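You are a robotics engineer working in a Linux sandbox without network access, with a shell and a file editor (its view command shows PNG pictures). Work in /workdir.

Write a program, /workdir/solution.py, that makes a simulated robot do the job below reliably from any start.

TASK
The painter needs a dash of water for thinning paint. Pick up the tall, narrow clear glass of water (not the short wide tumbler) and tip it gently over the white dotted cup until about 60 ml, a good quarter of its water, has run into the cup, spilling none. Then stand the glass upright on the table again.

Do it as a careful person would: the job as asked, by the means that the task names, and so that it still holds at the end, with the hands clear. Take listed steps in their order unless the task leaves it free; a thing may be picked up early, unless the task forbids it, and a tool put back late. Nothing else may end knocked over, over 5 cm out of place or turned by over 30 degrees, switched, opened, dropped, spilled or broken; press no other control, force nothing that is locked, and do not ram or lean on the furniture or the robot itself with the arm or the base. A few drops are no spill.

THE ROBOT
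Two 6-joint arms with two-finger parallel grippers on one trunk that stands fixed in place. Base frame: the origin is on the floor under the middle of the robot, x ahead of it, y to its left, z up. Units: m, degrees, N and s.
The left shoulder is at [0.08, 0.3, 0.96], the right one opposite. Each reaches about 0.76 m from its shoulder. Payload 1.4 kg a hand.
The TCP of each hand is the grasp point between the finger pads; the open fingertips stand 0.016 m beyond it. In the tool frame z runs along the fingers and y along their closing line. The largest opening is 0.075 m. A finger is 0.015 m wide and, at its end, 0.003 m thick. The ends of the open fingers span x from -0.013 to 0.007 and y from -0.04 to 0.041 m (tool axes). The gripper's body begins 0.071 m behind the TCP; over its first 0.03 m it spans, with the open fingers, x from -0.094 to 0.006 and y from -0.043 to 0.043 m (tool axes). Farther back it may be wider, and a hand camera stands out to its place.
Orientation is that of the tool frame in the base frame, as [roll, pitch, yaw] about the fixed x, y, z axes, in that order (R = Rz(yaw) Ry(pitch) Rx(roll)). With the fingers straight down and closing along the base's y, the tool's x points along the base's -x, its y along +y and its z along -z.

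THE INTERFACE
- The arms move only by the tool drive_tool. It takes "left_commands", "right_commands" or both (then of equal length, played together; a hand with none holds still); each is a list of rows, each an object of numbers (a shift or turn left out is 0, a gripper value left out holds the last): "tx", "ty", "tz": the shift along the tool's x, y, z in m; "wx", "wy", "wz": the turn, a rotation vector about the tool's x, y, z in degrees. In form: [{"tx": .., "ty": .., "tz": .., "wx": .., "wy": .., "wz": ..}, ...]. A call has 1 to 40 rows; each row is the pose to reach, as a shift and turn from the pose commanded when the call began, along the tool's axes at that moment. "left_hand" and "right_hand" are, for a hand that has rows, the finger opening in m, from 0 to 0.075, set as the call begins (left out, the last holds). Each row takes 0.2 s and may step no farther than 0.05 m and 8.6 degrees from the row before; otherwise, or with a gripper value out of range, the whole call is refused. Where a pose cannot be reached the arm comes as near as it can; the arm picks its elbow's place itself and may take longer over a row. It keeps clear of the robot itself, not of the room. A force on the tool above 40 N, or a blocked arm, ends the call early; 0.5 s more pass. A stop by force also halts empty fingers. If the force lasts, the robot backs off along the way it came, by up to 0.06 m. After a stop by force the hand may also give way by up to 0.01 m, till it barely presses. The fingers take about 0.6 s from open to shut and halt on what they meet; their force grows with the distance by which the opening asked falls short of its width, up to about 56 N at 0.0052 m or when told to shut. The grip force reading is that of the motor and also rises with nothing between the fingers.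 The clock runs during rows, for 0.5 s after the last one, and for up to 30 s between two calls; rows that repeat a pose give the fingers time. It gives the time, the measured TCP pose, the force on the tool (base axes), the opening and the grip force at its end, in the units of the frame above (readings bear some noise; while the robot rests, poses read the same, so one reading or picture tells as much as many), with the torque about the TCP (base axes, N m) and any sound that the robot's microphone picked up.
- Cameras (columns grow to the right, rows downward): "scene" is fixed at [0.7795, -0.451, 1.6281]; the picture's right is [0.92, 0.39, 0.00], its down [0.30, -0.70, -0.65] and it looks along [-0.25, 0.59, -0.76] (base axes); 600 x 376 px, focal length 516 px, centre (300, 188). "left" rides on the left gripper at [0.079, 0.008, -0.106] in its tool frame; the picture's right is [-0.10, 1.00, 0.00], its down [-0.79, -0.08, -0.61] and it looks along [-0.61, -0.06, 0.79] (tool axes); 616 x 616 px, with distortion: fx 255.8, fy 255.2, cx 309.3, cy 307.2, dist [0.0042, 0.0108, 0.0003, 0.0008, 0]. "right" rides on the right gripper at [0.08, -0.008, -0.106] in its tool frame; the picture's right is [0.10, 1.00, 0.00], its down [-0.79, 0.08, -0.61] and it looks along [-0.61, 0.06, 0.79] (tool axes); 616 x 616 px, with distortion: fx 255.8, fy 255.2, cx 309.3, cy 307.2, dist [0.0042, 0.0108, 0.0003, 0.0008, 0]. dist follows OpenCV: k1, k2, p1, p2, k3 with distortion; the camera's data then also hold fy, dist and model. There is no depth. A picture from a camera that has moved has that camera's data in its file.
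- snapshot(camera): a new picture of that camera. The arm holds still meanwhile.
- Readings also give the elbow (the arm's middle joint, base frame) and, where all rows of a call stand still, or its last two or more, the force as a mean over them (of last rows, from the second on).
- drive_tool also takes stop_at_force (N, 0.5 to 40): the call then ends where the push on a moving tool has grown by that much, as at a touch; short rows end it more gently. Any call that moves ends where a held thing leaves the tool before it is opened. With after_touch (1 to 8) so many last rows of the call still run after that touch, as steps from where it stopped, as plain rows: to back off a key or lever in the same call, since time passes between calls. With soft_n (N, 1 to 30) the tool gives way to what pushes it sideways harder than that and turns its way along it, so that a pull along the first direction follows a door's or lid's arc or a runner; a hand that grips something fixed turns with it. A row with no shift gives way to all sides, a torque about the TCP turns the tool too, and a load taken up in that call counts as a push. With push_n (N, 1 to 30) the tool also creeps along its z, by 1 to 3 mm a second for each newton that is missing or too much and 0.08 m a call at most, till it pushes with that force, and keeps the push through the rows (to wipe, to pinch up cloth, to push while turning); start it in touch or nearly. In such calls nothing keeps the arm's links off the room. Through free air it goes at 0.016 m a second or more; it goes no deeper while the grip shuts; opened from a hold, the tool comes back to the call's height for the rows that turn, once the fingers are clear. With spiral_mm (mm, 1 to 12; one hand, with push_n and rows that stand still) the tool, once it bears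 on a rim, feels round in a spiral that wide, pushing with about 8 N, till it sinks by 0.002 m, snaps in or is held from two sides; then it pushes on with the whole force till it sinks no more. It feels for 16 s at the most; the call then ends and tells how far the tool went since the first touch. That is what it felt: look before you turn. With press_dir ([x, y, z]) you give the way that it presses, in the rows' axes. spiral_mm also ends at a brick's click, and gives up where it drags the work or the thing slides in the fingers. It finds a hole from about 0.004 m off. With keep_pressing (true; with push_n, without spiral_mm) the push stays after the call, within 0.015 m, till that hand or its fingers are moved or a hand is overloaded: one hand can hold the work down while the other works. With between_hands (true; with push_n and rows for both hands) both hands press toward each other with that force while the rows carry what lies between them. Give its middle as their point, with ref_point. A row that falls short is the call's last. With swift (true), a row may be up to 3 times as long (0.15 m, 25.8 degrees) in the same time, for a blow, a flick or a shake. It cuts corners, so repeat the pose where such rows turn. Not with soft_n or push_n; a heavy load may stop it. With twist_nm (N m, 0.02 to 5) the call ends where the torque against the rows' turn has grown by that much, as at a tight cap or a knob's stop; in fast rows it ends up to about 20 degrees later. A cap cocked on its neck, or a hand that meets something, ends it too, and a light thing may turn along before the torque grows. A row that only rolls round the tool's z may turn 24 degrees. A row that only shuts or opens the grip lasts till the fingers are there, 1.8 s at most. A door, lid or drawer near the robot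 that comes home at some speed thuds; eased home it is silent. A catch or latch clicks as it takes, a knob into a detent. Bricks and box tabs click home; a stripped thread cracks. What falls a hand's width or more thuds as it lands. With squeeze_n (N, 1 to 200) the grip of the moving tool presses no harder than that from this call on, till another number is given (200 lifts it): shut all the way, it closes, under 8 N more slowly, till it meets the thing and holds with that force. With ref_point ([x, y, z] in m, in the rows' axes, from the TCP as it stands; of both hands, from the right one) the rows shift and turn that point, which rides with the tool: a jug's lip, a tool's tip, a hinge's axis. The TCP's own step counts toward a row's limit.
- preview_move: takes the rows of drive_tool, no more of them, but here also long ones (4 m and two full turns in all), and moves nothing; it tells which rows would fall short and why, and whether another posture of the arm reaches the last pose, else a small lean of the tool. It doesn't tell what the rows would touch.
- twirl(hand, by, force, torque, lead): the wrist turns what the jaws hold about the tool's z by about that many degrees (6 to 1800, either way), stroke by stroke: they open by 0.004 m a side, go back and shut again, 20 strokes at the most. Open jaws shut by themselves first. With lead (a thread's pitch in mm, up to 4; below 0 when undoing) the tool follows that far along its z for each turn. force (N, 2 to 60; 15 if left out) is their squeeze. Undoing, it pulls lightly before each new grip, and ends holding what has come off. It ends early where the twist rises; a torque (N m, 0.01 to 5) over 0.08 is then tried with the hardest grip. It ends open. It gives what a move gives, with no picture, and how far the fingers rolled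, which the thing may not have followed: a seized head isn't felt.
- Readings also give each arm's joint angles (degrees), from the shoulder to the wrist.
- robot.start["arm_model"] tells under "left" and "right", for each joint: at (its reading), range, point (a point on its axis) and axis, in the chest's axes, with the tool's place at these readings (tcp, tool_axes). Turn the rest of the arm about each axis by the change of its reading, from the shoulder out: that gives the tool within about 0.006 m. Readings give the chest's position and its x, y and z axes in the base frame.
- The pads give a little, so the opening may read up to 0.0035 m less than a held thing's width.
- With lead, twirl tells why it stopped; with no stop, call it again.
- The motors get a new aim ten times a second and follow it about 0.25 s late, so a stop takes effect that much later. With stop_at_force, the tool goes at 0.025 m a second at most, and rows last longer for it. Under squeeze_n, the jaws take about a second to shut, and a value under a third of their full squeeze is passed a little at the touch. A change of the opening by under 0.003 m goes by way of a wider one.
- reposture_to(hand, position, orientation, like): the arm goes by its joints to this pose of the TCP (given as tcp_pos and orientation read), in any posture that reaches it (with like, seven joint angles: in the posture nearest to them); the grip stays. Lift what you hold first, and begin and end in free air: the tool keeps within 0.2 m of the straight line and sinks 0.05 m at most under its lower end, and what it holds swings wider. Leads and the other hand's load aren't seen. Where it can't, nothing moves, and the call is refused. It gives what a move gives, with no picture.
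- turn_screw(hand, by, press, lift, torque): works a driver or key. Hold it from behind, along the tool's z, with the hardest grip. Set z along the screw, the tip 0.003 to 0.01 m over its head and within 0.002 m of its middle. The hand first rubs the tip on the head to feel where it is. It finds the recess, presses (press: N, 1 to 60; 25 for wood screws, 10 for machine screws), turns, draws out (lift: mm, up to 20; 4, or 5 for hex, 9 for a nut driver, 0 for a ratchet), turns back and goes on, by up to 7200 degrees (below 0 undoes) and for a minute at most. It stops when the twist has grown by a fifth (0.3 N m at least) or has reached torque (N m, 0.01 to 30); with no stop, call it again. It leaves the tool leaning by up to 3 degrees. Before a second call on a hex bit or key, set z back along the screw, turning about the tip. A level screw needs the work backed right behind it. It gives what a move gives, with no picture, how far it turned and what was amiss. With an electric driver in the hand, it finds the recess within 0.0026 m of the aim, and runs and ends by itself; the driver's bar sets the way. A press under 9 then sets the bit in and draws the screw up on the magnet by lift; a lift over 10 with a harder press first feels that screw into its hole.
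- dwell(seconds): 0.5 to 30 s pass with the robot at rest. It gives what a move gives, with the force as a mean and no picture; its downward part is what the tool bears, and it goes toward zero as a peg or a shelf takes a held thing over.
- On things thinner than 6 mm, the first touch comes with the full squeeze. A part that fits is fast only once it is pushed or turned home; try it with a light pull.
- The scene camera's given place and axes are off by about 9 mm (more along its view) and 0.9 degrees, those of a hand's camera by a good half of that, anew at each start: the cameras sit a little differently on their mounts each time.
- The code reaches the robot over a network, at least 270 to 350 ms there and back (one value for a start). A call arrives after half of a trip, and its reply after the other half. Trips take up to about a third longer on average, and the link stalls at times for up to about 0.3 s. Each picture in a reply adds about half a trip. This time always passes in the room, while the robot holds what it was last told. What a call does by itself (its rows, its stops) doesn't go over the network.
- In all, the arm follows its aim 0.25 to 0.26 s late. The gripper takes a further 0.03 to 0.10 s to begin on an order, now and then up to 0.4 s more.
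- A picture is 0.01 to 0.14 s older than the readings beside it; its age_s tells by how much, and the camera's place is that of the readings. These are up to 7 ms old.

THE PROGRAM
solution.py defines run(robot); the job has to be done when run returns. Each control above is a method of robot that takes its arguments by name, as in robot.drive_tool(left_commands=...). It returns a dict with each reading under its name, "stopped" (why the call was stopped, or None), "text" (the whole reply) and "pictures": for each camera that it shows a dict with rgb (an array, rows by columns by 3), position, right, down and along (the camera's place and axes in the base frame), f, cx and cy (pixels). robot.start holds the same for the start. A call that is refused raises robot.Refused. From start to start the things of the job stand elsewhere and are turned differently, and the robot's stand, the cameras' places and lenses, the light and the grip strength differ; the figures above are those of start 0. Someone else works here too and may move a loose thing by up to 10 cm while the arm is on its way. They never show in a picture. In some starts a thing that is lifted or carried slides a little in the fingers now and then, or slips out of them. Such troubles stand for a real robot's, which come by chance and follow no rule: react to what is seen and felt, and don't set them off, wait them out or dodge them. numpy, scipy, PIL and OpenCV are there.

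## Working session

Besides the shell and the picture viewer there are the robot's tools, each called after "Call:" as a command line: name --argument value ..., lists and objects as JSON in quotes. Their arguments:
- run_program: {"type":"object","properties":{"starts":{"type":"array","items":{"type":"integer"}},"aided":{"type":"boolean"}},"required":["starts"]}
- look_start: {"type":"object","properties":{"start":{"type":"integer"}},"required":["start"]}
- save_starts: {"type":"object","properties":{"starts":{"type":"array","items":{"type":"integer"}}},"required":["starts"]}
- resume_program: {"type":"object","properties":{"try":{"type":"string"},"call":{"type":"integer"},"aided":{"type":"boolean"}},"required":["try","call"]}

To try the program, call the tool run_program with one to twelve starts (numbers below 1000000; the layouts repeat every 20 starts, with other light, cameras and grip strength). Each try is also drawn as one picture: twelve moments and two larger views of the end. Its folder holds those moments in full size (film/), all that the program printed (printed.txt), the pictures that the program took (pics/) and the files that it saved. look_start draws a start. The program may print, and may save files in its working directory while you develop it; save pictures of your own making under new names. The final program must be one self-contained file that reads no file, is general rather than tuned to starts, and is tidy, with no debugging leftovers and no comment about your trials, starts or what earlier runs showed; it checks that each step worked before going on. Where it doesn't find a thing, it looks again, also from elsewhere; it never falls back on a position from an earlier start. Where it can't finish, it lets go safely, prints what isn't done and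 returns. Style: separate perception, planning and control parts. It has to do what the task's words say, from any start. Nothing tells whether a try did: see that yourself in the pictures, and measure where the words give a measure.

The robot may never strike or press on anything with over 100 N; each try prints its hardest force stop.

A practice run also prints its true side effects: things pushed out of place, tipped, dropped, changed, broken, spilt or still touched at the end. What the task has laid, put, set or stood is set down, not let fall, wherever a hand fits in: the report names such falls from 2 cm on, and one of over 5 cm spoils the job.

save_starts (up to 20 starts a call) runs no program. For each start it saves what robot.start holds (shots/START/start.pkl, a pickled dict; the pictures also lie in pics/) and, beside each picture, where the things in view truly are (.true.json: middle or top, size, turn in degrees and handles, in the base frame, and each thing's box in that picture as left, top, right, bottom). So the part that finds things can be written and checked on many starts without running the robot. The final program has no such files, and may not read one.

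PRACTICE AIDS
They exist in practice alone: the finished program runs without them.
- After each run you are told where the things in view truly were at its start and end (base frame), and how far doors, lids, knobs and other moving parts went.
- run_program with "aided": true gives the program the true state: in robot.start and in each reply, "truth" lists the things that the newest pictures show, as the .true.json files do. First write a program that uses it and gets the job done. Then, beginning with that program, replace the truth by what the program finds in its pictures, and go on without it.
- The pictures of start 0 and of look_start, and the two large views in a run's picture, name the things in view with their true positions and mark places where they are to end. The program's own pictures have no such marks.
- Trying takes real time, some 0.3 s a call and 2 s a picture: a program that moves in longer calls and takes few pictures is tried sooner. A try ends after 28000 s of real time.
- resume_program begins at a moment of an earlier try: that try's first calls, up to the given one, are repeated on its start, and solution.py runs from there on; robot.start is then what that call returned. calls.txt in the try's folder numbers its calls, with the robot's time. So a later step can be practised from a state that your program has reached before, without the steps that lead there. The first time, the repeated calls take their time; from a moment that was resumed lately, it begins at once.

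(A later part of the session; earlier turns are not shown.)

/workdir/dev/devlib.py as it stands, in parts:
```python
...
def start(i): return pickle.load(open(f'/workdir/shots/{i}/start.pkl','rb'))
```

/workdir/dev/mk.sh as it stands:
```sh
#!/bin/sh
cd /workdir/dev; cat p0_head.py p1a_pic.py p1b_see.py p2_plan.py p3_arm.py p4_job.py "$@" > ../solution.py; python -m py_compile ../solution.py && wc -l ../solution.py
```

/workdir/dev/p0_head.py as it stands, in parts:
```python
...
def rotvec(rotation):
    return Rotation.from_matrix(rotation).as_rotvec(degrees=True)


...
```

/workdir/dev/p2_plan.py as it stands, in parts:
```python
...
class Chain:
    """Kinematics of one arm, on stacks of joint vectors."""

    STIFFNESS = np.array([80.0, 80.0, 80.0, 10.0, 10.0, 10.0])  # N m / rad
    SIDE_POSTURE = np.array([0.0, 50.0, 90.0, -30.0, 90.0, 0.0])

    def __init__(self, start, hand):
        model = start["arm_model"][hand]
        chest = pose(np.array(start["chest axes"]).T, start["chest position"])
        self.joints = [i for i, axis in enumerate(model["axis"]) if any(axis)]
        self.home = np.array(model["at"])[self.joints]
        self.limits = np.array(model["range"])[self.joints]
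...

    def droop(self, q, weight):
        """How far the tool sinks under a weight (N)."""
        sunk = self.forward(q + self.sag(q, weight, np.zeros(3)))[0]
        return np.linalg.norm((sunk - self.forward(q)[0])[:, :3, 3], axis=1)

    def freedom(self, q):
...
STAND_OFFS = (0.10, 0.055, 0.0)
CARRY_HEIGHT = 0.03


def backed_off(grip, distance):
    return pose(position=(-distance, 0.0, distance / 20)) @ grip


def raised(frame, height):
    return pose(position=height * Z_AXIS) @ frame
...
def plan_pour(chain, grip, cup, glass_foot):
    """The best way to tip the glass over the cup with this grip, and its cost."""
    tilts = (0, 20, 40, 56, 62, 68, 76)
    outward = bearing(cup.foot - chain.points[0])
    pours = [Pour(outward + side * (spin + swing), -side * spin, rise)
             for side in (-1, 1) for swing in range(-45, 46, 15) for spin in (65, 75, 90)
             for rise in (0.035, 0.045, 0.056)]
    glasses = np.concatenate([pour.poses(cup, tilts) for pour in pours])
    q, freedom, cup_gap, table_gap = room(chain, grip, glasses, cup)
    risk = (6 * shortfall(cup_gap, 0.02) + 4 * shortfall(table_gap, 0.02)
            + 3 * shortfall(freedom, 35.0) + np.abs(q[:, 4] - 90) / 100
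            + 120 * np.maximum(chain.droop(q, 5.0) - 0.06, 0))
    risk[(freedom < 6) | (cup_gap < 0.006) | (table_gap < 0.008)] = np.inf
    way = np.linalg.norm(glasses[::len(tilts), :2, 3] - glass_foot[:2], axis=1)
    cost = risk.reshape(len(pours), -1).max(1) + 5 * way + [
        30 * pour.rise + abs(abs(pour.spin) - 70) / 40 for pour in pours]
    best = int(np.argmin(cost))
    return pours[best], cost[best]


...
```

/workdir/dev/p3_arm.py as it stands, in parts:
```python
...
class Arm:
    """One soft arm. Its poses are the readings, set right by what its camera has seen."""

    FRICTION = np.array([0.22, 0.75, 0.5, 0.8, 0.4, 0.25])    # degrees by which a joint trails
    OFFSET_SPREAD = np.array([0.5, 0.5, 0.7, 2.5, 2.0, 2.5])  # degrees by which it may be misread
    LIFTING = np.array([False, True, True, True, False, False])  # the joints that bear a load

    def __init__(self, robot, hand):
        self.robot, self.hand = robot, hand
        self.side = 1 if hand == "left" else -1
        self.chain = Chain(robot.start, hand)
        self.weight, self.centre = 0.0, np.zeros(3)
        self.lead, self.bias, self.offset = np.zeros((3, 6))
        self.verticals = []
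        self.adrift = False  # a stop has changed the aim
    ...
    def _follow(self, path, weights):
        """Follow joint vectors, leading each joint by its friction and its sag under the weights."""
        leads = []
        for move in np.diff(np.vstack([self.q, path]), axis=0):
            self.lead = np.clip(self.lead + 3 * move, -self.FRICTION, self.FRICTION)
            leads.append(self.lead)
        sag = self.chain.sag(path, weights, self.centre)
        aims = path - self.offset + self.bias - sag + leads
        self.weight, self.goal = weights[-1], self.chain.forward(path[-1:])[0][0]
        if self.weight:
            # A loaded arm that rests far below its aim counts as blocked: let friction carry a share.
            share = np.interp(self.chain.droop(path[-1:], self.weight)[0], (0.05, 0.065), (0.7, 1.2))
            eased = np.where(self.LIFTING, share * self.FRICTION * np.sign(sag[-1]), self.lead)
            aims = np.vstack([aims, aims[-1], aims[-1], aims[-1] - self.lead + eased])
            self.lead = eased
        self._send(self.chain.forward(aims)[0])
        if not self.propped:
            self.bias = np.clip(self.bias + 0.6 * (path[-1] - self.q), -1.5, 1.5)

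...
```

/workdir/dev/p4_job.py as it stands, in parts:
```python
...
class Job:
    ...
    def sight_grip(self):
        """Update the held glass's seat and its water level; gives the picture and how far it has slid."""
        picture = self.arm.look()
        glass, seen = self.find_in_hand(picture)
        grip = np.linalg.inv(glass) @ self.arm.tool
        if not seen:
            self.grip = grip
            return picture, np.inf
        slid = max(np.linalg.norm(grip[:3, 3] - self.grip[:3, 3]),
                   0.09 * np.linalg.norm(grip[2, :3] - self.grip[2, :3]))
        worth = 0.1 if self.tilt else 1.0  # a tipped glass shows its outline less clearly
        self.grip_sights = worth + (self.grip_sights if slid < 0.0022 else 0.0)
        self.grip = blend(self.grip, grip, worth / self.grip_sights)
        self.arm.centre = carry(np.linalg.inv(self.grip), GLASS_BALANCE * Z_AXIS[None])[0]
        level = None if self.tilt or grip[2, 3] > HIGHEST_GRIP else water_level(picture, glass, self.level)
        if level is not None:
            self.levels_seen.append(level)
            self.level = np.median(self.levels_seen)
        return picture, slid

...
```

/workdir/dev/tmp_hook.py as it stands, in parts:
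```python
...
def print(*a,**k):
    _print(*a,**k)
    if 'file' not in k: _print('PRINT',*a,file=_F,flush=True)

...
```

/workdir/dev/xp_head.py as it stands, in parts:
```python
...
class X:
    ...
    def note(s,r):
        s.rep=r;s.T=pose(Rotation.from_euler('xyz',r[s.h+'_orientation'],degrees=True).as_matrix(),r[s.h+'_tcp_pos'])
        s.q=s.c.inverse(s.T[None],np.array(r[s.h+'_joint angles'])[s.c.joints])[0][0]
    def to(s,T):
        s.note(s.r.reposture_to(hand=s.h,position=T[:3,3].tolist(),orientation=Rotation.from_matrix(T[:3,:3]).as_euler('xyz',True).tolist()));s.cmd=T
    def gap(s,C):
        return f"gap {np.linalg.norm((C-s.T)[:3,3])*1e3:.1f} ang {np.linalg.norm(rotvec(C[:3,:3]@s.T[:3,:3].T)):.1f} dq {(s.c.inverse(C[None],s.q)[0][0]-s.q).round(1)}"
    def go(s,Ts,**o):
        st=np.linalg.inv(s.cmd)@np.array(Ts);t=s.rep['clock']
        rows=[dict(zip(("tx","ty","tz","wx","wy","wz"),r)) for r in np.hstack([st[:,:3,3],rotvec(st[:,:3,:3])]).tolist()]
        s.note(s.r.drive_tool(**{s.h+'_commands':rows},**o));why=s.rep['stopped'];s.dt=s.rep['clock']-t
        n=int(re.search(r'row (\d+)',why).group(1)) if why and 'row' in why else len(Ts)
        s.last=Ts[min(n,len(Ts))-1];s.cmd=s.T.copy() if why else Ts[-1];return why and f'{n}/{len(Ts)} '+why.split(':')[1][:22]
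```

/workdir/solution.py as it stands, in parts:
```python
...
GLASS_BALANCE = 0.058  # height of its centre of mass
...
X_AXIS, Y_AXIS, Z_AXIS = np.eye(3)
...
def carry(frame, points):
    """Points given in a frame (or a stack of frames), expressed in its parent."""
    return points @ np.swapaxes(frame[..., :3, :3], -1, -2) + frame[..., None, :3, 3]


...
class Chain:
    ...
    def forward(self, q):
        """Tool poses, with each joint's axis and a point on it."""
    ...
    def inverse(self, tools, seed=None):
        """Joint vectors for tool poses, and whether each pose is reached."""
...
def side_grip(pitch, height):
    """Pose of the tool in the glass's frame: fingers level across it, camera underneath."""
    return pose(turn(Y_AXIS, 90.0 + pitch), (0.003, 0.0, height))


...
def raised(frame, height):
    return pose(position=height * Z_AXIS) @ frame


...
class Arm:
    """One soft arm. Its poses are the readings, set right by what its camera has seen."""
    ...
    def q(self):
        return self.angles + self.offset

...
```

```bash
cd /workdir; cat > dev/xp1.py <<'E'
def run(robot):
    a=X(robot,'right');c=a.c;fk=lambda q:c.forward(np.atleast_2d(q))[0]
    T=raised(a.T,.075);q=c.inverse(T[None],a.q)[0][0];a.to(a.T);q0=a.q
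    G=np.linalg.inv(side_grip(20,.082));cen=carry(G,GLASS_BALANCE*Z_AXIS[None])[0]
    sag=c.sag(q[None],5.0,cen)[0];sg=np.sign(sag)*Arm.LIFTING;qc=q-sag
    print(a.go(fk(np.array(list(np.linspace(a.q,qc,14)[1:])+[qc]*2+[qc+2*sg]))),a.gap(a.last))
    for o in (dict(soft_n=30),dict(stop_at_force=40),dict(twist_nm=5),dict(swift=True),{}):
        why=a.go(fk(np.linspace(qc+2*sg,qc-1.2*sg,7)[1:]),**o);print(o,why,a.gap(a.last),f'dt {a.dt:.1f} z {a.T[2,3]:.3f}')
        if why: a.to(fk(qc+2*sg)[0]);continue
        why=a.go(fk(np.linspace(qc-1.2*sg,qc+2*sg,7)[1:]),**o);print('  back',why,a.gap(a.last),f'dt {a.dt:.1f} z {a.T[2,3]:.3f}')
        if why: a.to(fk(qc+2*sg)[0])
    a.to(fk(qc-1.2*sg)[0]);print('repost',a.rep['stopped'],a.gap(a.cmd))
    a.note(robot.dwell(seconds=.5));print('dwell',a.rep['stopped'],a.gap(a.cmd))
E
cat dev/final_v1.py dev/xp_head.py dev/xp1.py > solution.py; python -m py_compile solution.py
```

```text
(no output)
```

Call:
resume_program --try "025_start1016" --call 13

```text
start 1016: the program ran to its end; ended at 68 s after 14 calls; force stops 0; side effects: brush jar is still touched; picture: runs/030_start1016/film.png
truly, at the start (base frame, m): tall glass middle [0.655, -0.025, 0.835], turned 23.0 degrees; dotted coffee cup middle [0.555, 0.129, 0.798], turned -150.0 degrees; painting table top [0.87, 0.2, 0.76], turned -90.0 degrees; eraser middle [0.75, -0.27, 0.766], turned -164.0 degrees; daisy sketch card middle [0.74, -0.185, 0.762], its own corners [[0.691, -0.144, 0.76], [0.684, -0.217, 0.76], [0.789, -0.226, 0.76], [0.795, -0.153, 0.76]], 100% lying open; plum paint marker middle [0.794, 0.263, 0.767], turned -125.0 degrees; white paint marker middle [0.808, 0.249, 0.768], turned -155.0 degrees; plum marker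 cap middle [0.813, 0.307, 0.769], turned -126.0 degrees; blank watercolour card middle [0.75, 0.535, 0.761], its own corners [[0.695, 0.568, 0.76], [0.7, 0.495, 0.76], [0.805, 0.502, 0.76], [0.8, 0.576, 0.76]], 100% lying open; white marker cap middle [0.825, 0.294, 0.769], turned -155.0 degrees
truly, at the end (base frame, m): tall glass middle [0.658, -0.023, 0.903], turned 24.0 degrees; dotted coffee cup middle [0.555, 0.129, 0.798], turned -150.0 degrees; painting table top [0.87, 0.2, 0.76], turned -90.0 degrees; paper test strip middle [0.812, 0.019, 0.761], its own corners [[0.799, 0.098, 0.76], [0.804, -0.06, 0.76], [0.826, -0.059, 0.76], [0.82, 0.098, 0.76]], 100% lying open; pink paint marker middle [0.856, 0.111, 0.766], turned -110.0 degrees; orange paint marker middle [0.898, 0.006, 0.767], turned -123.0 degrees; yellow paint marker middle [0.893, 0.056, 0.767], turned -123.0 degrees; pink marker cap middle [0.828, 0.161, 0.768], turned 147.0 degrees; gold marker cap middle [0.902, -0.096, 0.768], turned -124.0 degrees; gold metallic marker middle [0.928, -0.056, 0.767], turned -124.0 degrees; orange marker cap middle [0.924, 0.047, 0.767], turned -123.0 degrees; red paint marker middle [0.925, 0.075, 0.767], turned -126.0 degrees; yellow marker cap middle [0.92, 0.096, 0.767], turned -123.0 degrees; white paint marker middle [0.808, 0.249, 0.768], turned -155.0 degrees; stained backing sheet middle [0.826, 0.23, 0.76], its own corners [[0.716, 0.335, 0.76], [0.694, 0.155, 0.761], [0.937, 0.125, 0.761], [0.959, 0.306, 0.76]], 100% lying open; plum paint marker middle [0.794, 0.263, 0.767], turned -125.0 degrees
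None gap 44.8 ang 7.3 dq [-0.1 -1.5 -1.  -4.8 -0.   0.1]
{'soft_n': 30} 6/6  the arm was blocked;  gap 128.3 ang 20.0 dq [  0.1  -4.7  -3.  -12.3   0.1   0. ] dt 2.5 z 0.907
{'stop_at_force': 40} 6/6  the arm was blocked;  gap 130.3 ang 20.0 dq [  0.   -5.1  -2.9 -12.    0.   -0.2] dt 4.4 z 0.905
{'twist_nm': 5} 6/6  the arm was blocked;  gap 128.8 ang 19.5 dq [  0.1  -5.1  -3.1 -11.4   0.1  -0.1] dt 2.6 z 0.906
{'swift': True} 6/6  the arm was blocked;  gap 128.6 ang 19.9 dq [  0.   -4.7  -3.2 -12.    0.1  -0.1] dt 2.6 z 0.907
{} 6/6  the arm was blocked;  gap 130.2 ang 20.1 dq [  0.1  -4.8  -3.2 -12.1   0.   -0. ] dt 2.6 z 0.905
repost None gap 90.1 ang 12.8 dq [-0.  -3.7 -2.6 -6.5 -0.1  0. ]
dwell None gap 90.0 ang 12.8 dq [ 0.  -3.7 -2.6 -6.5 -0.1  0. ]
```

```bash
cd /workdir; cp dev/final_v1.py solution.py
```

```text
(no output)
```

```bash
cd /workdir; cat > dev/xp1.py <<'E'
def run(robot):
    h='left' if robot.start['left_width']<.07 else 'right'
    a=X(robot,h);c=a.c;fk=lambda q:c.forward(np.atleast_2d(q))[0]
    T=raised(a.T,.085);q=c.inverse(T[None],a.q)[0][0];a.to(a.T)
    G=np.linalg.inv(side_grip(np.degrees(np.arcsin(-T[2,2])),.082));cen=carry(G,GLASS_BALANCE*Z_AXIS[None])[0]
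    S=lambda:c.sag(a.q[None],5.0,cen)[0]
    sag=c.sag(q[None],5.0,cen)[0];sg=np.sign(sag)*Arm.LIFTING;qc=q-sag
    for s in np.linspace(a.q,qc,6)[1:]: a.to(fk(s)[0])
    print(h,'sag',sag[1:4].round(1))
    for k in range(2):
        for d in (-.7,-1.4,-2.1): a.to(fk(qc+d*sg)[0])
        print(' U-sag',((a.q-qc+2.1*sg)-S())[1:4].round(1),end='')
        why=a.go(fk(np.array([qc-2.1*sg]*2+[qc+2.2*sg])))
        print(' L-sag',((a.q-qc-2.2*sg)-S())[1:4].round(1),why,a.gap(a.last)[:18],end='')
        why=a.go(fk(np.linspace(qc+2.2*sg,qc+3.2*sg,4)[1:]))
        print(' slow L-sag',((a.q-qc-3.2*sg)-S())[1:4].round(1),why,a.gap(a.last)[:18])
        for d in (2,1,0): a.to(fk(qc+d*sg)[0])
E
cat dev/final_v1.py dev/xp_head.py dev/xp1.py > solution.py; python -m py_compile solution.py; for r in 024_start1018 023_start1000 023_start1008 024_start1013; do sed -n 11,15p runs/$r/calls.txt | tr '\n' ';'; echo; done
```

```text
11 29.4 s drive_tool;12 29.7 s snapshot;13 35.1 s drive_tool;14 35.4 s snapshot;15 42.3 s drive_tool;
11 42.4 s drive_tool;12 42.7 s snapshot;13 47.9 s drive_tool;14 48.3 s snapshot;15 56.8 s drive_tool;
11 48.0 s drive_tool;12 48.4 s snapshot;13 53.8 s drive_tool;14 54.2 s snapshot;15 62.4 s drive_tool;
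11 31.6 s drive_tool;12 31.9 s snapshot;13 35.7 s drive_tool;14 36.0 s snapshot;15 42.1 s drive_tool;
```

Call:
resume_program --try "025_start1016" --call 13

```text
start 1016: the program crashed; ended at 50 s after 10 calls; force stops 0; side effects: brush jar is still touched; picture: runs/031_start1016/film.png
truly, at the start (base frame, m): tall glass middle [0.655, -0.025, 0.835], turned 23.0 degrees; dotted coffee cup middle [0.555, 0.129, 0.798], turned -150.0 degrees; painting table top [0.87, 0.2, 0.76], turned -90.0 degrees; eraser middle [0.75, -0.27, 0.766], turned -164.0 degrees; daisy sketch card middle [0.74, -0.185, 0.762], its own corners [[0.691, -0.144, 0.76], [0.684, -0.217, 0.76], [0.789, -0.226, 0.76], [0.795, -0.153, 0.76]], 100% lying open; plum paint marker middle [0.794, 0.263, 0.767], turned -125.0 degrees; white paint marker middle [0.808, 0.249, 0.768], turned -155.0 degrees; plum marker cap middle [0.813, 0.307, 0.769], turned -126.0 degrees; blank watercolour card middle [0.75, 0.535, 0.761], its own corners [[0.695, 0.568, 0.76], [0.7, 0.495, 0.76], [0.805, 0.502, 0.76], [0.8, 0.576, 0.76]], 100% lying open; white marker cap middle [0.825, 0.294, 0.769], turned -155.0 degrees
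truly, at the end (base frame, m): tall glass middle [0.663, -0.021, 0.94], turned 23.0 degrees; dotted coffee cup middle [0.555, 0.129, 0.798], turned -150.0 degrees; painting table top [0.87, 0.2, 0.76], turned -90.0 degrees; paper test strip middle [0.812, 0.019, 0.761], its own corners [[0.799, 0.098, 0.76], [0.804, -0.06, 0.76], [0.826, -0.059, 0.76], [0.82, 0.098, 0.76]], 100% lying open; pink paint marker middle [0.856, 0.111, 0.766], turned -110.0 degrees; orange paint marker middle [0.898, 0.006, 0.767], turned -123.0 degrees; yellow paint marker middle [0.893, 0.056, 0.767], turned -123.0 degrees; pink marker cap middle [0.828, 0.161, 0.768], turned 147.0 degrees; gold marker cap middle [0.902, -0.096, 0.768], turned -124.0 degrees; gold metallic marker middle [0.928, -0.056, 0.767], turned -124.0 degrees; orange marker cap middle [0.924, 0.047, 0.767], turned -123.0 degrees; red paint marker middle [0.925, 0.075, 0.767], turned -126.0 degrees; yellow marker cap middle [0.92, 0.096, 0.767], turned -123.0 degrees; white paint marker middle [0.808, 0.249, 0.768], turned -155.0 degrees; stained backing sheet middle [0.826, 0.23, 0.76], its own corners [[0.716, 0.335, 0.76], [0.694, 0.155, 0.761], [0.937, 0.125, 0.761], [0.959, 0.306, 0.76]], 100% lying open; plum paint marker middle [0.794, 0.263, 0.767], turned -125.0 degrees
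right sag [2.3 1.6 6.2]
 U-sag [1.2 0.8 0.1]Traceback (most recent call last):
  File "<frozen runpy>", line 203, in _run_module_as_main
  File "<frozen runpy>", line 88, in _run_code
  File "solution.py", line 1254, in run
    why=a.go(fk(np.array([qc-2.1*sg]*2+[qc+2.2*sg])))
  File "solution.py", line 1239, in go
    s.note(s.r.drive_tool(**{s.h+'_commands':rows},**o));why=s.rep['stopped'];s.dt=s.rep['clock']-t
           ~~~~~~~~~~~~~~^^^^^^^^^^^^^^^^^^^^^^^^^^^^^^
           ~~~~~~~~~~~~^^
Refused: row 3 steps farther than a row can; nothing moved
```

Call:
resume_program --try "024_start1018" --call 13

```text
start 1018: the program crashed; ended at 45 s after 10 calls; force stops 0; side effects: brush jar is still touched; picture: runs/032_start1018/film.png
truly, at the start (base frame, m): tall glass middle [0.747, 0.027, 0.835], turned -158.0 degrees; dotted coffee cup middle [0.596, 0.25, 0.798], turned -66.0 degrees; painting table top [0.87, 0.25, 0.76], turned -90.0 degrees; title card middle [0.725, -0.325, 0.762], its own corners [[0.685, -0.263, 0.76], [0.689, -0.39, 0.76], [0.765, -0.387, 0.76], [0.761, -0.26, 0.76]], 100% lying open; eraser middle [0.75, -0.22, 0.766], turned -164.0 degrees; daisy sketch card middle [0.74, -0.135, 0.762], its own corners [[0.691, -0.094, 0.76], [0.684, -0.167, 0.76], [0.789, -0.176, 0.76], [0.795, -0.103, 0.76]], 100% lying open; ink pad middle [0.76, -0.475, 0.768], turned -90.0 degrees; plum paint marker middle [0.794, 0.313, 0.767], turned -125.0 degrees; white paint marker middle [0.808, 0.299, 0.768], turned -155.0 degrees; white marker cap middle [0.825, 0.344, 0.769], turned -155.0 degrees; stained backing sheet middle [0.826, 0.28, 0.76], its own corners [[0.716, 0.385, 0.76], [0.694, 0.205, 0.761], [0.937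, 0.175, 0.761], [0.959, 0.356, 0.76]], 100% lying open
truly, at the end (base frame, m): tall glass middle [0.753, 0.024, 0.941], turned -157.0 degrees; dotted coffee cup middle [0.596, 0.25, 0.798], turned -66.0 degrees; paper test strip middle [0.812, 0.069, 0.761], its own corners [[0.799, 0.148, 0.76], [0.804, -0.01, 0.76], [0.826, -0.009, 0.76], [0.82, 0.148, 0.76]], 100% lying open; orange paint marker middle [0.898, 0.056, 0.767], turned -123.0 degrees; gold marker cap middle [0.902, -0.046, 0.768], turned -124.0 degrees; daisy sketch card middle [0.74, -0.135, 0.762], its own corners [[0.691, -0.094, 0.76], [0.684, -0.167, 0.76], [0.789, -0.176, 0.76], [0.795, -0.103, 0.76]], 100% lying open; gold metallic marker middle [0.928, -0.006, 0.767], turned -124.0 degrees; green paint marker middle [0.969, 0.111, 0.767], turned -106.0 degrees; sky blue paint marker middle [0.992, 0.093, 0.767], turned -111.0 degrees; eraser middle [0.75, -0.22, 0.766], turned -164.0 degrees; white gel pen middle [1.013, 0.027, 0.766], turned -152.0 degrees; slate grey paint marker middle [1.005, 0.085, 0.767], turned -112.0 degrees; beige paint marker middle [0.992, 0.131, 0.767], turned -110.0 degrees; stained backing sheet middle [0.826, 0.28, 0.76], its own corners [[0.716, 0.385, 0.76], [0.694, 0.205, 0.761], [0.937, 0.175, 0.761], [0.959, 0.356, 0.76]], 100% lying open; white paint marker middle [0.808, 0.299, 0.768], turned -155.0 degrees; brown paint marker middle [1.024, 0.088, 0.767], turned -120.0 degrees
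left sag [2.6 1.7 6.6]
 U-sag [1.3 0.6 0.3]Traceback (most recent call last):
  File "<frozen runpy>", line 203, in _run_module_as_main
  File "<frozen runpy>", line 88, in _run_code
  File "solution.py", line 1254, in run
    why=a.go(fk(np.array([qc-2.1*sg]*2+[qc+2.2*sg])))
  File "solution.py", line 1239, in go
    s.note(s.r.drive_tool(**{s.h+'_commands':rows},**o));why=s.rep['stopped'];s.dt=s.rep['clock']-t
           ~~~~~~~~~~~~~~^^^^^^^^^^^^^^^^^^^^^^^^^^^^^^
           ~~~~~~~~~~~~^^
Refused: row 3 steps farther than a row can; nothing moved
```

Call:
resume_program --try "023_start1000" --call 13

```text
start 1000: the program crashed; ended at 58 s after 10 calls; force stops 0; side effects: brush jar is still touched; picture: runs/033_start1000/film.png
truly, at the start (base frame, m): tall glass middle [0.728, -0.018, 0.835], turned -131.0 degrees; dotted coffee cup middle [0.614, 0.138, 0.798], turned -88.0 degrees; painting table top [0.87, 0.2, 0.76], turned -90.0 degrees; title card middle [0.725, -0.375, 0.762], its own corners [[0.685, -0.313, 0.76], [0.689, -0.44, 0.76], [0.765, -0.437, 0.76], [0.761, -0.31, 0.76]], 100% lying open; eraser middle [0.75, -0.27, 0.766], turned -164.0 degrees; daisy sketch card middle [0.74, -0.185, 0.762], its own corners [[0.691, -0.144, 0.76], [0.684, -0.217, 0.76], [0.789, -0.226, 0.76], [0.795, -0.153, 0.76]], 100% lying open; plum paint marker middle [0.794, 0.263, 0.767], turned -125.0 degrees; ink pad middle [0.76, -0.525, 0.768], turned -90.0 degrees; white paint marker middle [0.808, 0.249, 0.768], turned -155.0 degrees; blank watercolour card middle [0.75, 0.535, 0.761], its own corners [[0.695, 0.568, 0.76], [0.7, 0.495, 0.76], [0.805, 0.502, 0.76], [0.8, 0.576, 0.76]], 100% lying open
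truly, at the end (base frame, m): tall glass middle [0.733, -0.015, 0.942], turned -131.0 degrees; dotted coffee cup middle [0.614, 0.138, 0.798], turned -88.0 degrees; painting table top [0.87, 0.2, 0.76], turned -90.0 degrees; orange paint marker middle [0.898, 0.006, 0.767], turned -123.0 degrees; yellow paint marker middle [0.893, 0.056, 0.767], turned -123.0 degrees; pink paint marker middle [0.856, 0.111, 0.766], turned -110.0 degrees; daisy sketch card middle [0.74, -0.185, 0.762], its own corners [[0.691, -0.144, 0.76], [0.684, -0.217, 0.76], [0.789, -0.226, 0.76], [0.795, -0.153, 0.76]], 100% lying open; pink marker cap middle [0.828, 0.161, 0.768], turned 147.0 degrees; gold metallic marker middle [0.928, -0.056, 0.767], turned -124.0 degrees; orange marker cap middle [0.924, 0.047, 0.767], turned -123.0 degrees; red paint marker middle [0.925, 0.075, 0.767], turned -126.0 degrees; green paint marker middle [0.969, 0.061, 0.767], turned -106.0 degrees; eraser middle [0.75, -0.27, 0.766], turned -164.0 degrees; sky blue paint marker middle [0.992, 0.043, 0.767], turned -111.0 degrees; white paint marker middle [0.808, 0.249, 0.768], turned -155.0 degrees; stained backing sheet middle [0.826, 0.23, 0.76], its own corners [[0.716, 0.335, 0.76], [0.694, 0.155, 0.761], [0.937, 0.125, 0.761], [0.959, 0.306, 0.76]], 100% lying open
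right sag [2.5 1.6 5.9]
 U-sag [1.2 0.8 0.3]Traceback (most recent call last):
  File "<frozen runpy>", line 203, in _run_module_as_main
  File "<frozen runpy>", line 88, in _run_code
  File "solution.py", line 1254, in run
    why=a.go(fk(np.array([qc-2.1*sg]*2+[qc+2.2*sg])))
  File "solution.py", line 1239, in go
    s.note(s.r.drive_tool(**{s.h+'_commands':rows},**o));why=s.rep['stopped'];s.dt=s.rep['clock']-t
           ~~~~~~~~~~~~~~^^^^^^^^^^^^^^^^^^^^^^^^^^^^^^
           ~~~~~~~~~~~~^^
Refused: row 3 steps farther than a row can; nothing moved
```

Call:
resume_program --try "024_start1013" --call 13

```text
start 1013: the program crashed; ended at 45 s after 10 calls; force stops 0; side effects: brush jar is still touched; picture: runs/034_start1013/film.png
truly, at the start (base frame, m): tall glass middle [0.585, -0.101, 0.835], turned -96.0 degrees; dotted coffee cup middle [0.608, 0.068, 0.798], turned -51.0 degrees; title card middle [0.725, -0.375, 0.762], its own corners [[0.685, -0.313, 0.76], [0.689, -0.44, 0.76], [0.765, -0.437, 0.76], [0.761, -0.31, 0.76]], 100% lying open; eraser middle [0.75, -0.27, 0.766], turned -164.0 degrees; daisy sketch card middle [0.74, -0.185, 0.762], its own corners [[0.691, -0.144, 0.76], [0.684, -0.217, 0.76], [0.789, -0.226, 0.76], [0.795, -0.153, 0.76]], 100% lying open; plum paint marker middle [0.794, 0.263, 0.767], turned -125.0 degrees; white paint marker middle [0.808, 0.249, 0.768], turned -155.0 degrees; ink pad middle [0.76, -0.525, 0.768], turned -90.0 degrees; plum marker cap middle [0.813, 0.307, 0.769], turned -126.0 degrees; white marker cap middle [0.825, 0.294, 0.769], turned -155.0 degrees
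truly, at the end (base frame, m): tall glass middle [0.591, -0.106, 0.942], turned -96.0 degrees; dotted coffee cup middle [0.608, 0.068, 0.798], turned -51.0 degrees; daisy sketch card middle [0.74, -0.185, 0.762], its own corners [[0.691, -0.144, 0.76], [0.684, -0.217, 0.76], [0.789, -0.226, 0.76], [0.795, -0.153, 0.76]], 100% lying open; eraser middle [0.75, -0.27, 0.766], turned -164.0 degrees; paper test strip middle [0.812, 0.019, 0.761], its own corners [[0.799, 0.098, 0.76], [0.804, -0.06, 0.76], [0.826, -0.059, 0.76], [0.82, 0.098, 0.76]], 100% lying open; title card middle [0.725, -0.375, 0.762], its own corners [[0.685, -0.313, 0.76], [0.689, -0.44, 0.76], [0.765, -0.437, 0.76], [0.761, -0.31, 0.76]], 100% lying open; gold marker cap middle [0.902, -0.096, 0.768], turned -124.0 degrees; orange paint marker middle [0.898, 0.006, 0.767], turned -123.0 degrees; drawing pencil middle [0.84, -0.33, 0.764], turned -78.0 degrees; yellow paint marker middle [0.893, 0.056, 0.767], turned -123.0 degrees; pink paint marker middle [0.856, 0.111, 0.766], turned -110.0 degrees; gold metallic marker middle [0.928, -0.056, 0.767], turned -124.0 degrees; pink marker cap middle [0.828, 0.161, 0.768], turned 147.0 degrees; orange marker cap middle [0.924, 0.047, 0.767], turned -123.0 degrees; red paint marker middle [0.925, 0.075, 0.767], turned -126.0 degrees; yellow marker cap middle [0.92, 0.096, 0.767], turned -123.0 degrees
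left sag [2.3 1.6 6.1]
 U-sag [1.2 0.5 0.5]Traceback (most recent call last):
  File "<frozen runpy>", line 203, in _run_module_as_main
  File "<frozen runpy>", line 88, in _run_code
  File "solution.py", line 1254, in run
    why=a.go(fk(np.array([qc-2.1*sg]*2+[qc+2.2*sg])))
  File "solution.py", line 1239, in go
    s.note(s.r.drive_tool(**{s.h+'_commands':rows},**o));why=s.rep['stopped'];s.dt=s.rep['clock']-t
           ~~~~~~~~~~~~~~^^^^^^^^^^^^^^^^^^^^^^^^^^^^^^
           ~~~~~~~~~~~~^^
Refused: row 3 steps farther than a row can; nothing moved
```

```bash
cd /workdir; cp dev/final_v1.py solution.py
```

```text
(no output)
```

```bash
cd /workdir/dev; for f in p2_plan p3_arm p4_job; do cp $f.py ${f}_v1.bak; done; python - <<'E'
def sub(f,a,b):
    t=open(f).read();assert t.count(a)==1,(f,a);open(f,'w').write(t.replace(a,b))
sub('p2_plan.py','[80.0, 80.0, 80.0, 10.0, 10.0, 10.0])  # N m / rad','[80.0, 80.0, 80.0, 10.6, 10.0, 10.0])  # N m / rad\n    LIFTING = np.array([False, True, True, True, False, False])  # the joints that bear a load')
sub('p2_plan.py','''        """How far the tool sinks under a weight (N)."""
        sunk = self.forward(q + self.sag(q, weight, np.zeros(3)))[0]
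        return np.linalg.norm((sunk - self.forward(q)[0])[:, :3, 3], axis=1)
''','''        """By how many degrees the tool dips under a weight (N)."""
        return np.abs(self.sag(q, weight, centre)[:, self.LIFTING]).sum(1)
''')
sub('p2_plan.py','def droop(self, q, weight):','def droop(self, q, weight, centre):')
sub('p2_plan.py','''            + 120 * np.maximum(chain.droop(q, 5.0) - 0.06, 0))
''','''            + 3 * np.maximum(chain.droop(q, 5.0, balance_point(grip)) - EASY_DROOP, 0))
''')
sub('p2_plan.py','''CARRY_HEIGHT = 0.03
''','''CARRY_HEIGHT = 0.03
EASY_DROOP = 9.3  # with much more, the loaded tool rests so far off its aim that it counts as blocked


def balance_point(grip):
    """The held glass's centre of mass in the tool frame."""
    return carry(np.linalg.inv(grip), GLASS_BALANCE * Z_AXIS[None])[0]
''')
sub('p4_job.py','carry(np.linalg.inv(self.grip), GLASS_BALANCE * Z_AXIS[None])[0]','balance_point(self.grip)')
sub('p3_arm.py','''    OFFSET_SPREAD = np.array([0.5, 0.5, 0.7, 2.5, 2.0, 2.5])  # degrees by which it may be misread
    LIFTING = np.array([False, True, True, True, False, False])  # the joints that bear a load
''','''    LOADED_FRICTION = np.array([0.22, 1.1, 0.6, 0.75, 0.4, 0.25])
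    OFFSET_SPREAD = np.array([0.5, 0.5, 0.7, 2.5, 2.0, 2.5])  # degrees by which it may be misread
''')
sub('p3_arm.py','''        leads = []
        for move in np.diff(np.vstack([self.q, path]), axis=0):
            self.lead = np.clip(self.lead + 3 * move, -self.FRICTION, self.FRICTION)
''','''        friction, leads = self.FRICTION, []
        if weights.any():
            friction, self.bias = self.LOADED_FRICTION, np.where(Chain.LIFTING, 0.0, self.bias)
        for move in np.diff(np.vstack([self.q, path]), axis=0):
            self.lead = np.clip(self.lead + 3 * move, -friction, friction)
''')
sub('p3_arm.py','''            # A loaded arm that rests far below its aim counts as blocked: let friction carry a share.
            share = np.interp(self.chain.droop(path[-1:], self.weight)[0], (0.05, 0.065), (0.7, 1.2))
            eased = np.where(self.LIFTING, share * self.FRICTION * np.sign(sag[-1]), self.lead)
''','''            # A tool that comes to rest far off its aim counts as blocked: let friction bear all it can.
            eased = np.where(Chain.LIFTING, 1.2 * friction * np.sign(sag[-1]), self.lead)
''')
sub('dev_trace.py',"""'err',""","""'ang',round(np.linalg.norm(rotvec(self.command[:3,:3]@self.reading[:3,:3].T)),1),'sag',round(self.chain.droop(self.q[None],self.weight,self.centre)[0],1),'err',""")
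E
OMP_NUM_THREADS=1 python ad1.py; ./mk.sh dev_trace.py
```

```text
 0 r pitch 15 cost 3.4 reach 0.73 ang [10.1  9.2  9.6  9.3  8.7] q5 [90. 59.] spin -65 rise 0.056 free 31 cupgap 23
 1 r pitch 20 cost 3.8 reach 0.63 ang [8.4 9.5 9.1 8.5 7.8] q5 [55. 77.] spin -75 rise 0.056 free 29 cupgap 23
 2 l pitch 20 cost 3.2 reach 0.58 ang [9.  7.6 9.  8.9 8.4] q5 [ 90. 128.] spin -75 rise 0.056 free 42 cupgap 24
 3 l pitch 20 cost 3.0 reach 0.65 ang [9.4 7.8 9.1 9.  8.5] q5 [ 90. 127.] spin -75 rise 0.056 free 44 cupgap 24
 4 l pitch 20 cost 2.7 reach 0.59 ang [9.1 8.2 9.3 9.2 8.7] q5 [ 90. 125.] spin -75 rise 0.056 free 49 cupgap 21
 5 l pitch 20 cost 2.6 reach 0.55 ang [8.5 8.  8.6 8.3 7.6] q5 [115. 126.] spin -65 rise 0.056 free 52 cupgap 25
 6 l pitch 20 cost 4.9 reach 0.63 ang [8.9 8.3 9.4 9.2 8.8] q5 [114. 124.] spin -75 rise 0.056 free 49 cupgap 24
 7 l pitch 20 cost 2.6 reach 0.59 ang [9.1 8.  9.2 9.1 8.6] q5 [ 90. 126.] spin -75 rise 0.056 free 48 cupgap 24
 8 l pitch 20 cost 3.2 reach 0.70 ang [9.6 7.9 9.2 9.  8.6] q5 [102. 126.] spin -75 rise 0.056 free 38 cupgap 24
 9 l pitch 20 cost 2.8 reach 0.63 ang [9.3 7.8 9.1 8.9 8.5] q5 [ 90. 127.] spin -75 rise 0.056 free 43 cupgap 24
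10 l pitch 20 cost 2.9 reach 0.72 ang [9.7 8.5 9.5 9.4 9. ] q5 [ 90. 122.] spin -75 rise 0.056 free 32 cupgap 24
11 l pitch 20 cost 2.8 reach 0.60 ang [8.7 8.1 9.2 9.1 8.7] q5 [114. 125.] spin -75 rise 0.056 free 49 cupgap 24
12 l pitch 20 cost 2.4 reach 0.61 ang [9.2 8.1 9.2 9.1 8.7] q5 [ 90. 125.] spin -75 rise 0.056 free 48 cupgap 24
13 l pitch 20 cost 2.6 reach 0.66 ang [9.3 8.4 9.4 9.3 8.9] q5 [102. 123.] spin -75 rise 0.056 free 49 cupgap 24
14 r pitch 20 cost 2.4 reach 0.67 ang [9.5 8.7 9.6 9.5 9.1] q5 [90. 58.] spin -75 rise 0.056 free 49 cupgap 24
15 r pitch 20 cost 2.7 reach 0.57 ang [9.  9.1 8.8 8.1 7.4] q5 [90. 75.] spin -75 rise 0.056 free 51 cupgap 25
16 r pitch 20 cost 2.4 reach 0.66 ang [9.4 8.7 9.1 8.7 8.1] q5 [90. 58.] spin -65 rise 0.056 free 53 cupgap 25
17 r pitch 20 cost 2.8 reach 0.55 ang [8.4 8.9 8.1 7.2 6.3] q5 [115.  75.] spin -65 rise 0.056 free 52 cupgap 25
18 l pitch 10 cost 4.5 reach 0.74 ang [10.4  8.3  9.9  9.9  9.5] q5 [ 90. 129.] spin -75 rise 0.056 free 29 cupgap 23
19 l pitch 20 cost 3.0 reach 0.66 ang [9.4 7.8 9.1 9.  8.5] q5 [ 90. 127.] spin -75 rise 0.056 free 45 cupgap 24
1298 ../solution.py
```

Call:
run_program --starts '[1016,1018,1006]' --aided true

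```text
start 1016: the program ran to its end; ended at 166 s after 46 calls; force stops 0; side effects: none; picture: runs/035_start1016/film.png
truly, at the start (base frame, m): tall glass middle [0.655, -0.025, 0.835], turned 23.0 degrees; dotted coffee cup middle [0.555, 0.129, 0.798], turned -150.0 degrees; painting table top [0.87, 0.2, 0.76], turned -90.0 degrees; eraser middle [0.75, -0.27, 0.766], turned -164.0 degrees; daisy sketch card middle [0.74, -0.185, 0.762], its own corners [[0.691, -0.144, 0.76], [0.684, -0.217, 0.76], [0.789, -0.226, 0.76], [0.795, -0.153, 0.76]], 100% lying open; plum paint marker middle [0.794, 0.263, 0.767], turned -125.0 degrees; white paint marker middle [0.808, 0.249, 0.768], turned -155.0 degrees; plum marker cap middle [0.813, 0.307, 0.769], turned -126.0 degrees; blank watercolour card middle [0.75, 0.535, 0.761], its own corners [[0.695, 0.568, 0.76], [0.7, 0.495, 0.76], [0.805, 0.502, 0.76], [0.8, 0.576, 0.76]], 100% lying open; white marker cap middle [0.825, 0.294, 0.769], turned -155.0 degrees
truly, at the end (base frame, m): tall glass middle [0.657, -0.023, 0.835], turned 24.0 degrees; dotted coffee cup middle [0.555, 0.129, 0.798], turned -150.0 degrees; painting table top [0.87, 0.2, 0.76], turned -90.0 degrees; daisy sketch card middle [0.74, -0.185, 0.762], its own corners [[0.691, -0.144, 0.76], [0.684, -0.217, 0.76], [0.789, -0.226, 0.76], [0.795, -0.153, 0.76]], 100% lying open; eraser middle [0.75, -0.27, 0.766], turned -164.0 degrees; paper test strip middle [0.812, 0.019, 0.761], its own corners [[0.799, 0.098, 0.76], [0.804, -0.06, 0.76], [0.826, -0.059, 0.76], [0.82, 0.098, 0.76]], 100% lying open; gold marker cap middle [0.902, -0.096, 0.768], turned -124.0 degrees; pink paint marker middle [0.856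, 0.111, 0.766], turned -110.0 degrees; orange paint marker middle [0.898, 0.006, 0.767], turned -123.0 degrees; yellow paint marker middle [0.893, 0.056, 0.767], turned -123.0 degrees; pink marker cap middle [0.828, 0.161, 0.768], turned 147.0 degrees; drawing pencil middle [0.84, -0.33, 0.764], turned -78.0 degrees; gold metallic marker middle [0.928, -0.056, 0.767], turned -124.0 degrees
About 60 ml have left the glass.

start 1018: the program ran to its end; ended at 135 s after 35 calls; force stops 0; side effects: none; picture: runs/035_start1018/film.png
truly, at the start (base frame, m): tall glass middle [0.747, 0.027, 0.835], turned -158.0 degrees; dotted coffee cup middle [0.596, 0.25, 0.798], turned -66.0 degrees; painting table top [0.87, 0.25, 0.76], turned -90.0 degrees; title card middle [0.725, -0.325, 0.762], its own corners [[0.685, -0.263, 0.76], [0.689, -0.39, 0.76], [0.765, -0.387, 0.76], [0.761, -0.26, 0.76]], 100% lying open; eraser middle [0.75, -0.22, 0.766], turned -164.0 degrees; daisy sketch card middle [0.74, -0.135, 0.762], its own corners [[0.691, -0.094, 0.76], [0.684, -0.167, 0.76], [0.789, -0.176, 0.76], [0.795, -0.103, 0.76]], 100% lying open; ink pad middle [0.76, -0.475, 0.768], turned -90.0 degrees; plum paint marker middle [0.794, 0.313, 0.767], turned -125.0 degrees; white paint marker middle [0.808, 0.299, 0.768], turned -155.0 degrees; white marker cap middle [0.825, 0.344, 0.769], turned -155.0 degrees; stained backing sheet middle [0.826, 0.28, 0.76], its own corners [[0.716, 0.385, 0.76], [0.694, 0.205, 0.761], [0.937, 0.175, 0.761], [0.959, 0.356, 0.76]], 100% lying open
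truly, at the end (base frame, m): tall glass middle [0.745, 0.025, 0.835], turned -157.0 degrees; dotted coffee cup middle [0.596, 0.25, 0.798], turned -66.0 degrees; paper test strip middle [0.812, 0.069, 0.761], its own corners [[0.799, 0.148, 0.76], [0.804, -0.01, 0.76], [0.826, -0.009, 0.76], [0.82, 0.148, 0.76]], 100% lying open; pink marker cap middle [0.828, 0.211, 0.768], turned 147.0 degrees; daisy sketch card middle [0.74, -0.135, 0.762], its own corners [[0.691, -0.094, 0.76], [0.684, -0.167, 0.76], [0.789, -0.176, 0.76], [0.795, -0.103, 0.76]], 100% lying open; pink paint marker middle [0.856, 0.161, 0.766], turned -110.0 degrees; yellow paint marker middle [0.893, 0.106, 0.767], turned -123.0 degrees; orange paint marker middle [0.898, 0.056, 0.767], turned -123.0 degrees; white paint marker middle [0.808, 0.299, 0.768], turned -155.0 degrees; plum paint marker middle [0.794, 0.313, 0.767], turned -125.0 degrees; stained backing sheet middle [0.826, 0.28, 0.76], its own corners [[0.716, 0.385, 0.76], [0.694, 0.205, 0.761], [0.937, 0.175, 0.761], [0.959, 0.356, 0.76]], 100% lying open; red paint marker middle [0.925, 0.125, 0.767], turned -126.0 degrees; orange marker cap middle [0.924, 0.097, 0.767], turned -123.0 degrees; gold marker cap middle [0.902, -0.046, 0.768], turned -124.0 degrees; yellow marker cap middle [0.92, 0.146, 0.767], turned -123.0 degrees; eraser middle [0.75, -0.22, 0.766], turned -164.0 degrees
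About 59 ml have left the glass.

start 1006: the program ran to its end; ended at 268 s after 80 calls; force stops 0; side effects: none; picture: runs/035_start1006/film.png
truly, at the start (base frame, m): tall glass middle [0.649, 0.079, 0.835], turned -121.0 degrees; dotted coffee cup middle [0.629, 0.2, 0.798], turned 86.0 degrees; painting table top [0.87, 0.25, 0.76], turned -90.0 degrees; title card middle [0.725, -0.325, 0.762], its own corners [[0.685, -0.263, 0.76], [0.689, -0.39, 0.76], [0.765, -0.387, 0.76], [0.761, -0.26, 0.76]], 100% lying open; eraser middle [0.75, -0.22, 0.766], turned -164.0 degrees; daisy sketch card middle [0.74, -0.135, 0.762], its own corners [[0.691, -0.094, 0.76], [0.684, -0.167, 0.76], [0.789, -0.176, 0.76], [0.795, -0.103, 0.76]], 100% lying open; plum paint marker middle [0.794, 0.313, 0.767], turned -125.0 degrees; white paint marker middle [0.808, 0.299, 0.768], turned -155.0 degrees; plum marker cap middle [0.813, 0.357, 0.769], turned -126.0 degrees; white marker cap middle [0.825, 0.344, 0.769], turned -155.0 degrees; stained backing sheet middle [0.826, 0.28, 0.76], its own corners [[0.716, 0.385, 0.76], [0.694, 0.205, 0.761], [0.937, 0.175, 0.761], [0.959, 0.356, 0.76]], 100% lying open
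truly, at the end (base frame, m): tall glass middle [0.601, 0.069, 0.835], turned -128.0 degrees; dotted coffee cup middle [0.629, 0.2, 0.798], turned 86.0 degrees; daisy sketch card middle [0.74, -0.135, 0.762], its own corners [[0.691, -0.094, 0.76], [0.684, -0.167, 0.76], [0.789, -0.176, 0.76], [0.795, -0.103, 0.76]], 100% lying open; paper test strip middle [0.812, 0.069, 0.761], its own corners [[0.799, 0.148, 0.76], [0.804, -0.01, 0.76], [0.826, -0.009, 0.76], [0.82, 0.148, 0.76]], 100% lying open; pink marker cap middle [0.828, 0.211, 0.768], turned 147.0 degrees; plum paint marker middle [0.794, 0.313, 0.767], turned -125.0 degrees; pink paint marker middle [0.856, 0.161, 0.766], turned -110.0 degrees; white paint marker middle [0.808, 0.299, 0.768], turned -155.0 degrees
Trouble: the glass has slid in the fingers.
Trouble: the glass has slid in the fingers.
About 64 ml have left the glass.
```

```bash
cd /workdir; cp dev/final_v1.py solution.py; cd runs; for r in 035*; do echo $r; grep -E "move.*W [1-9]|PRINT|POUR" $r/trace.txt | cut -c1-135 | sed 's/ t [0-9.]* / /; s/  */ /g'; done
```

```text
035_start1006
 move 9 W 5.0 gap 6 ang 1.9 sag 8.7 err 6,-1,24 dq 0,-16,-2,-17,7,0 w 0.0613 
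PRINT Trouble: the glass has slid in the fingers.
 move 9 W 5.0 gap 40 ang 6.8 sag 8.2 err -4,3,-10 dq 0,5,6,4,1,-2 w 0.0608 
 move 4 W 5.0 gap 4 ang 0.7 sag 8.5 err 9,-3,23 dq -1,-9,-5,-31,7,1 w 0.0624 
PRINT Trouble: the glass has slid in the fingers.
 move 9 W 5.0 gap 35 ang 6.5 sag 8.6 err -2,2,-4 dq -1,0,5,2,0,2 w 0.0616 
 move 3 W 5.0 gap 34 ang 6.7 sag 8.0 err -3,1,-7 dq 2,5,2,6,3,0 w 0.0616 
 move 12 W 5.0 gap 41 ang 7.4 sag 9.0 err -3,1,-6 dq -1,2,6,1,-3,-1 w 0.0616 TILT want 35.0 est 34.9 true 35 
 move 6 W 5.0 gap 43 ang 7.6 sag 9.0 err -3,3,-9 dq -2,4,6,2,1,0 w 0.0616 TILT want 52.0 est 51.9 true 52 
POUR 80 -75 0.056 q [16, 34, 110, -28, 89, 56]
 move 27 W 4.4 gap 36 ang 6.7 sag 8.0 err -5,2,-6 dq 1,-3,9,8,2,-2 w 0.061 TILT want 52.0 est 40.6 true 40 
 move 14 W 4.4 gap 32 ang 5.7 sag 7.1 err -5,0,-9 dq 3,4,6,5,3,2 w 0.061 
 move 3 W 4.4 gap 33 ang 6.1 sag 7.5 err -5,2,-8 dq 0,1,7,7,-1,-1 w 0.061 
PRINT About 64 ml have left the glass.
035_start1016
 move 10 W 5.0 gap 45 ang 7.7 sag 9.2 err -3,-2,-8 dq -2,3,4,6,-5,1 w 0.0608 
 move 8 W 5.0 gap 40 ang 7.2 sag 8.4 err -3,0,-8 dq 1,5,1,7,0,0 w 0.0608 
 move 12 W 5.0 gap 44 ang 7.4 sag 8.7 err -3,-1,-9 dq 2,5,3,4,5,1 w 0.0608 TILT want 35.0 est 35.2 true 35 
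 move 7 W 5.0 gap 44 ang 7.5 sag 8.5 err -3,-3,-10 dq -1,5,1,11,-3,-2 w 0.0608 TILT want 52.0 est 52.2 true 52 
POUR 121 -65 0.056 q [37, 49, 78, -3, 97, -53]
 move 27 W 4.4 gap 41 ang 6.8 sag 7.6 err -5,-2,-12 dq 0,4,6,8,-4,2 w 0.0608 TILT want 52.0 est 40.8 true 38 
 move 14 W 4.4 gap 37 ang 6.3 sag 7.5 err -4,-3,-11 dq -1,4,6,6,2,0 w 0.0608 
 move 1 W 4.4 gap 35 ang 6.2 sag 7.3 err -4,-2,-10 dq 1,4,6,5,5,1 w 0.0608 
 move 12 W 4.4 gap 38 ang 6.5 sag 7.4 err -4,-1,-10 dq 1,6,1,9,0,0 w 0.0608 TILT want 35.0 est 35.1 true 32 
 move 7 W 4.4 gap 36 ang 5.9 sag 6.7 err -4,-2,-12 dq 0,7,2,10,-3,0 w 0.0608 TILT want 52.0 est 52.1 true 51 
POUR 121 -65 0.056 q [39, 53, 67, 10, 107, -50]
 move 28 W 4.4 gap 33 ang 5.6 sag 7.0 err -3,-3,-8 dq -2,2,6,5,-5,0 w 0.0608 TILT want 52.0 est 42.8 true 42 
 move 15 W 4.4 gap 34 ang 5.6 sag 7.0 err -4,-2,-9 dq 0,4,6,5,1,-1 w 0.0608 
 move 8 W 4.4 gap 36 ang 5.9 sag 7.5 err -4,-2,-9 dq 1,3,6,4,5,2 w 0.0608 
PRINT About 60 ml have left the glass.
035_start1018
 move 15 W 5.0 gap 48 ang 8.4 sag 9.7 err -3,1,-9 dq 1,3,4,8,1,1 w 0.0619 
 move 8 W 5.0 gap 34 ang 7.0 sag 8.2 err -3,2,-8 dq -1,1,4,11,0,2 w 0.0619 
 move 12 W 5.0 gap 45 ang 8.6 sag 9.2 err -4,2,-11 dq -2,5,6,5,-4,-2 w 0.0619 TILT want 35.0 est 34.5 true 35 
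 move 7 W 5.0 gap 44 ang 8.3 sag 9.3 err -3,0,-8 dq 2,4,4,5,3,1 w 0.0619 TILT want 52.0 est 51.8 true 52 
POUR 85 -75 0.056 q [12, 30, 120, -39, 99, 56]
 move 27 W 4.4 gap 39 ang 7.5 sag 8.2 err -3,3,-11 dq -1,6,2,9,2,-4 w 0.0618 TILT want 52.0 est 40.6 true 41 
 move 14 W 4.4 gap 31 ang 6.1 sag 7.2 err -3,0,-11 dq 2,8,1,9,1,0 w 0.0618 
 move 8 W 4.4 gap 41 ang 7.2 sag 8.5 err -3,2,-10 dq -2,4,3,7,-5,-1 w 0.0618 
PRINT About 59 ml have left the glass.
```

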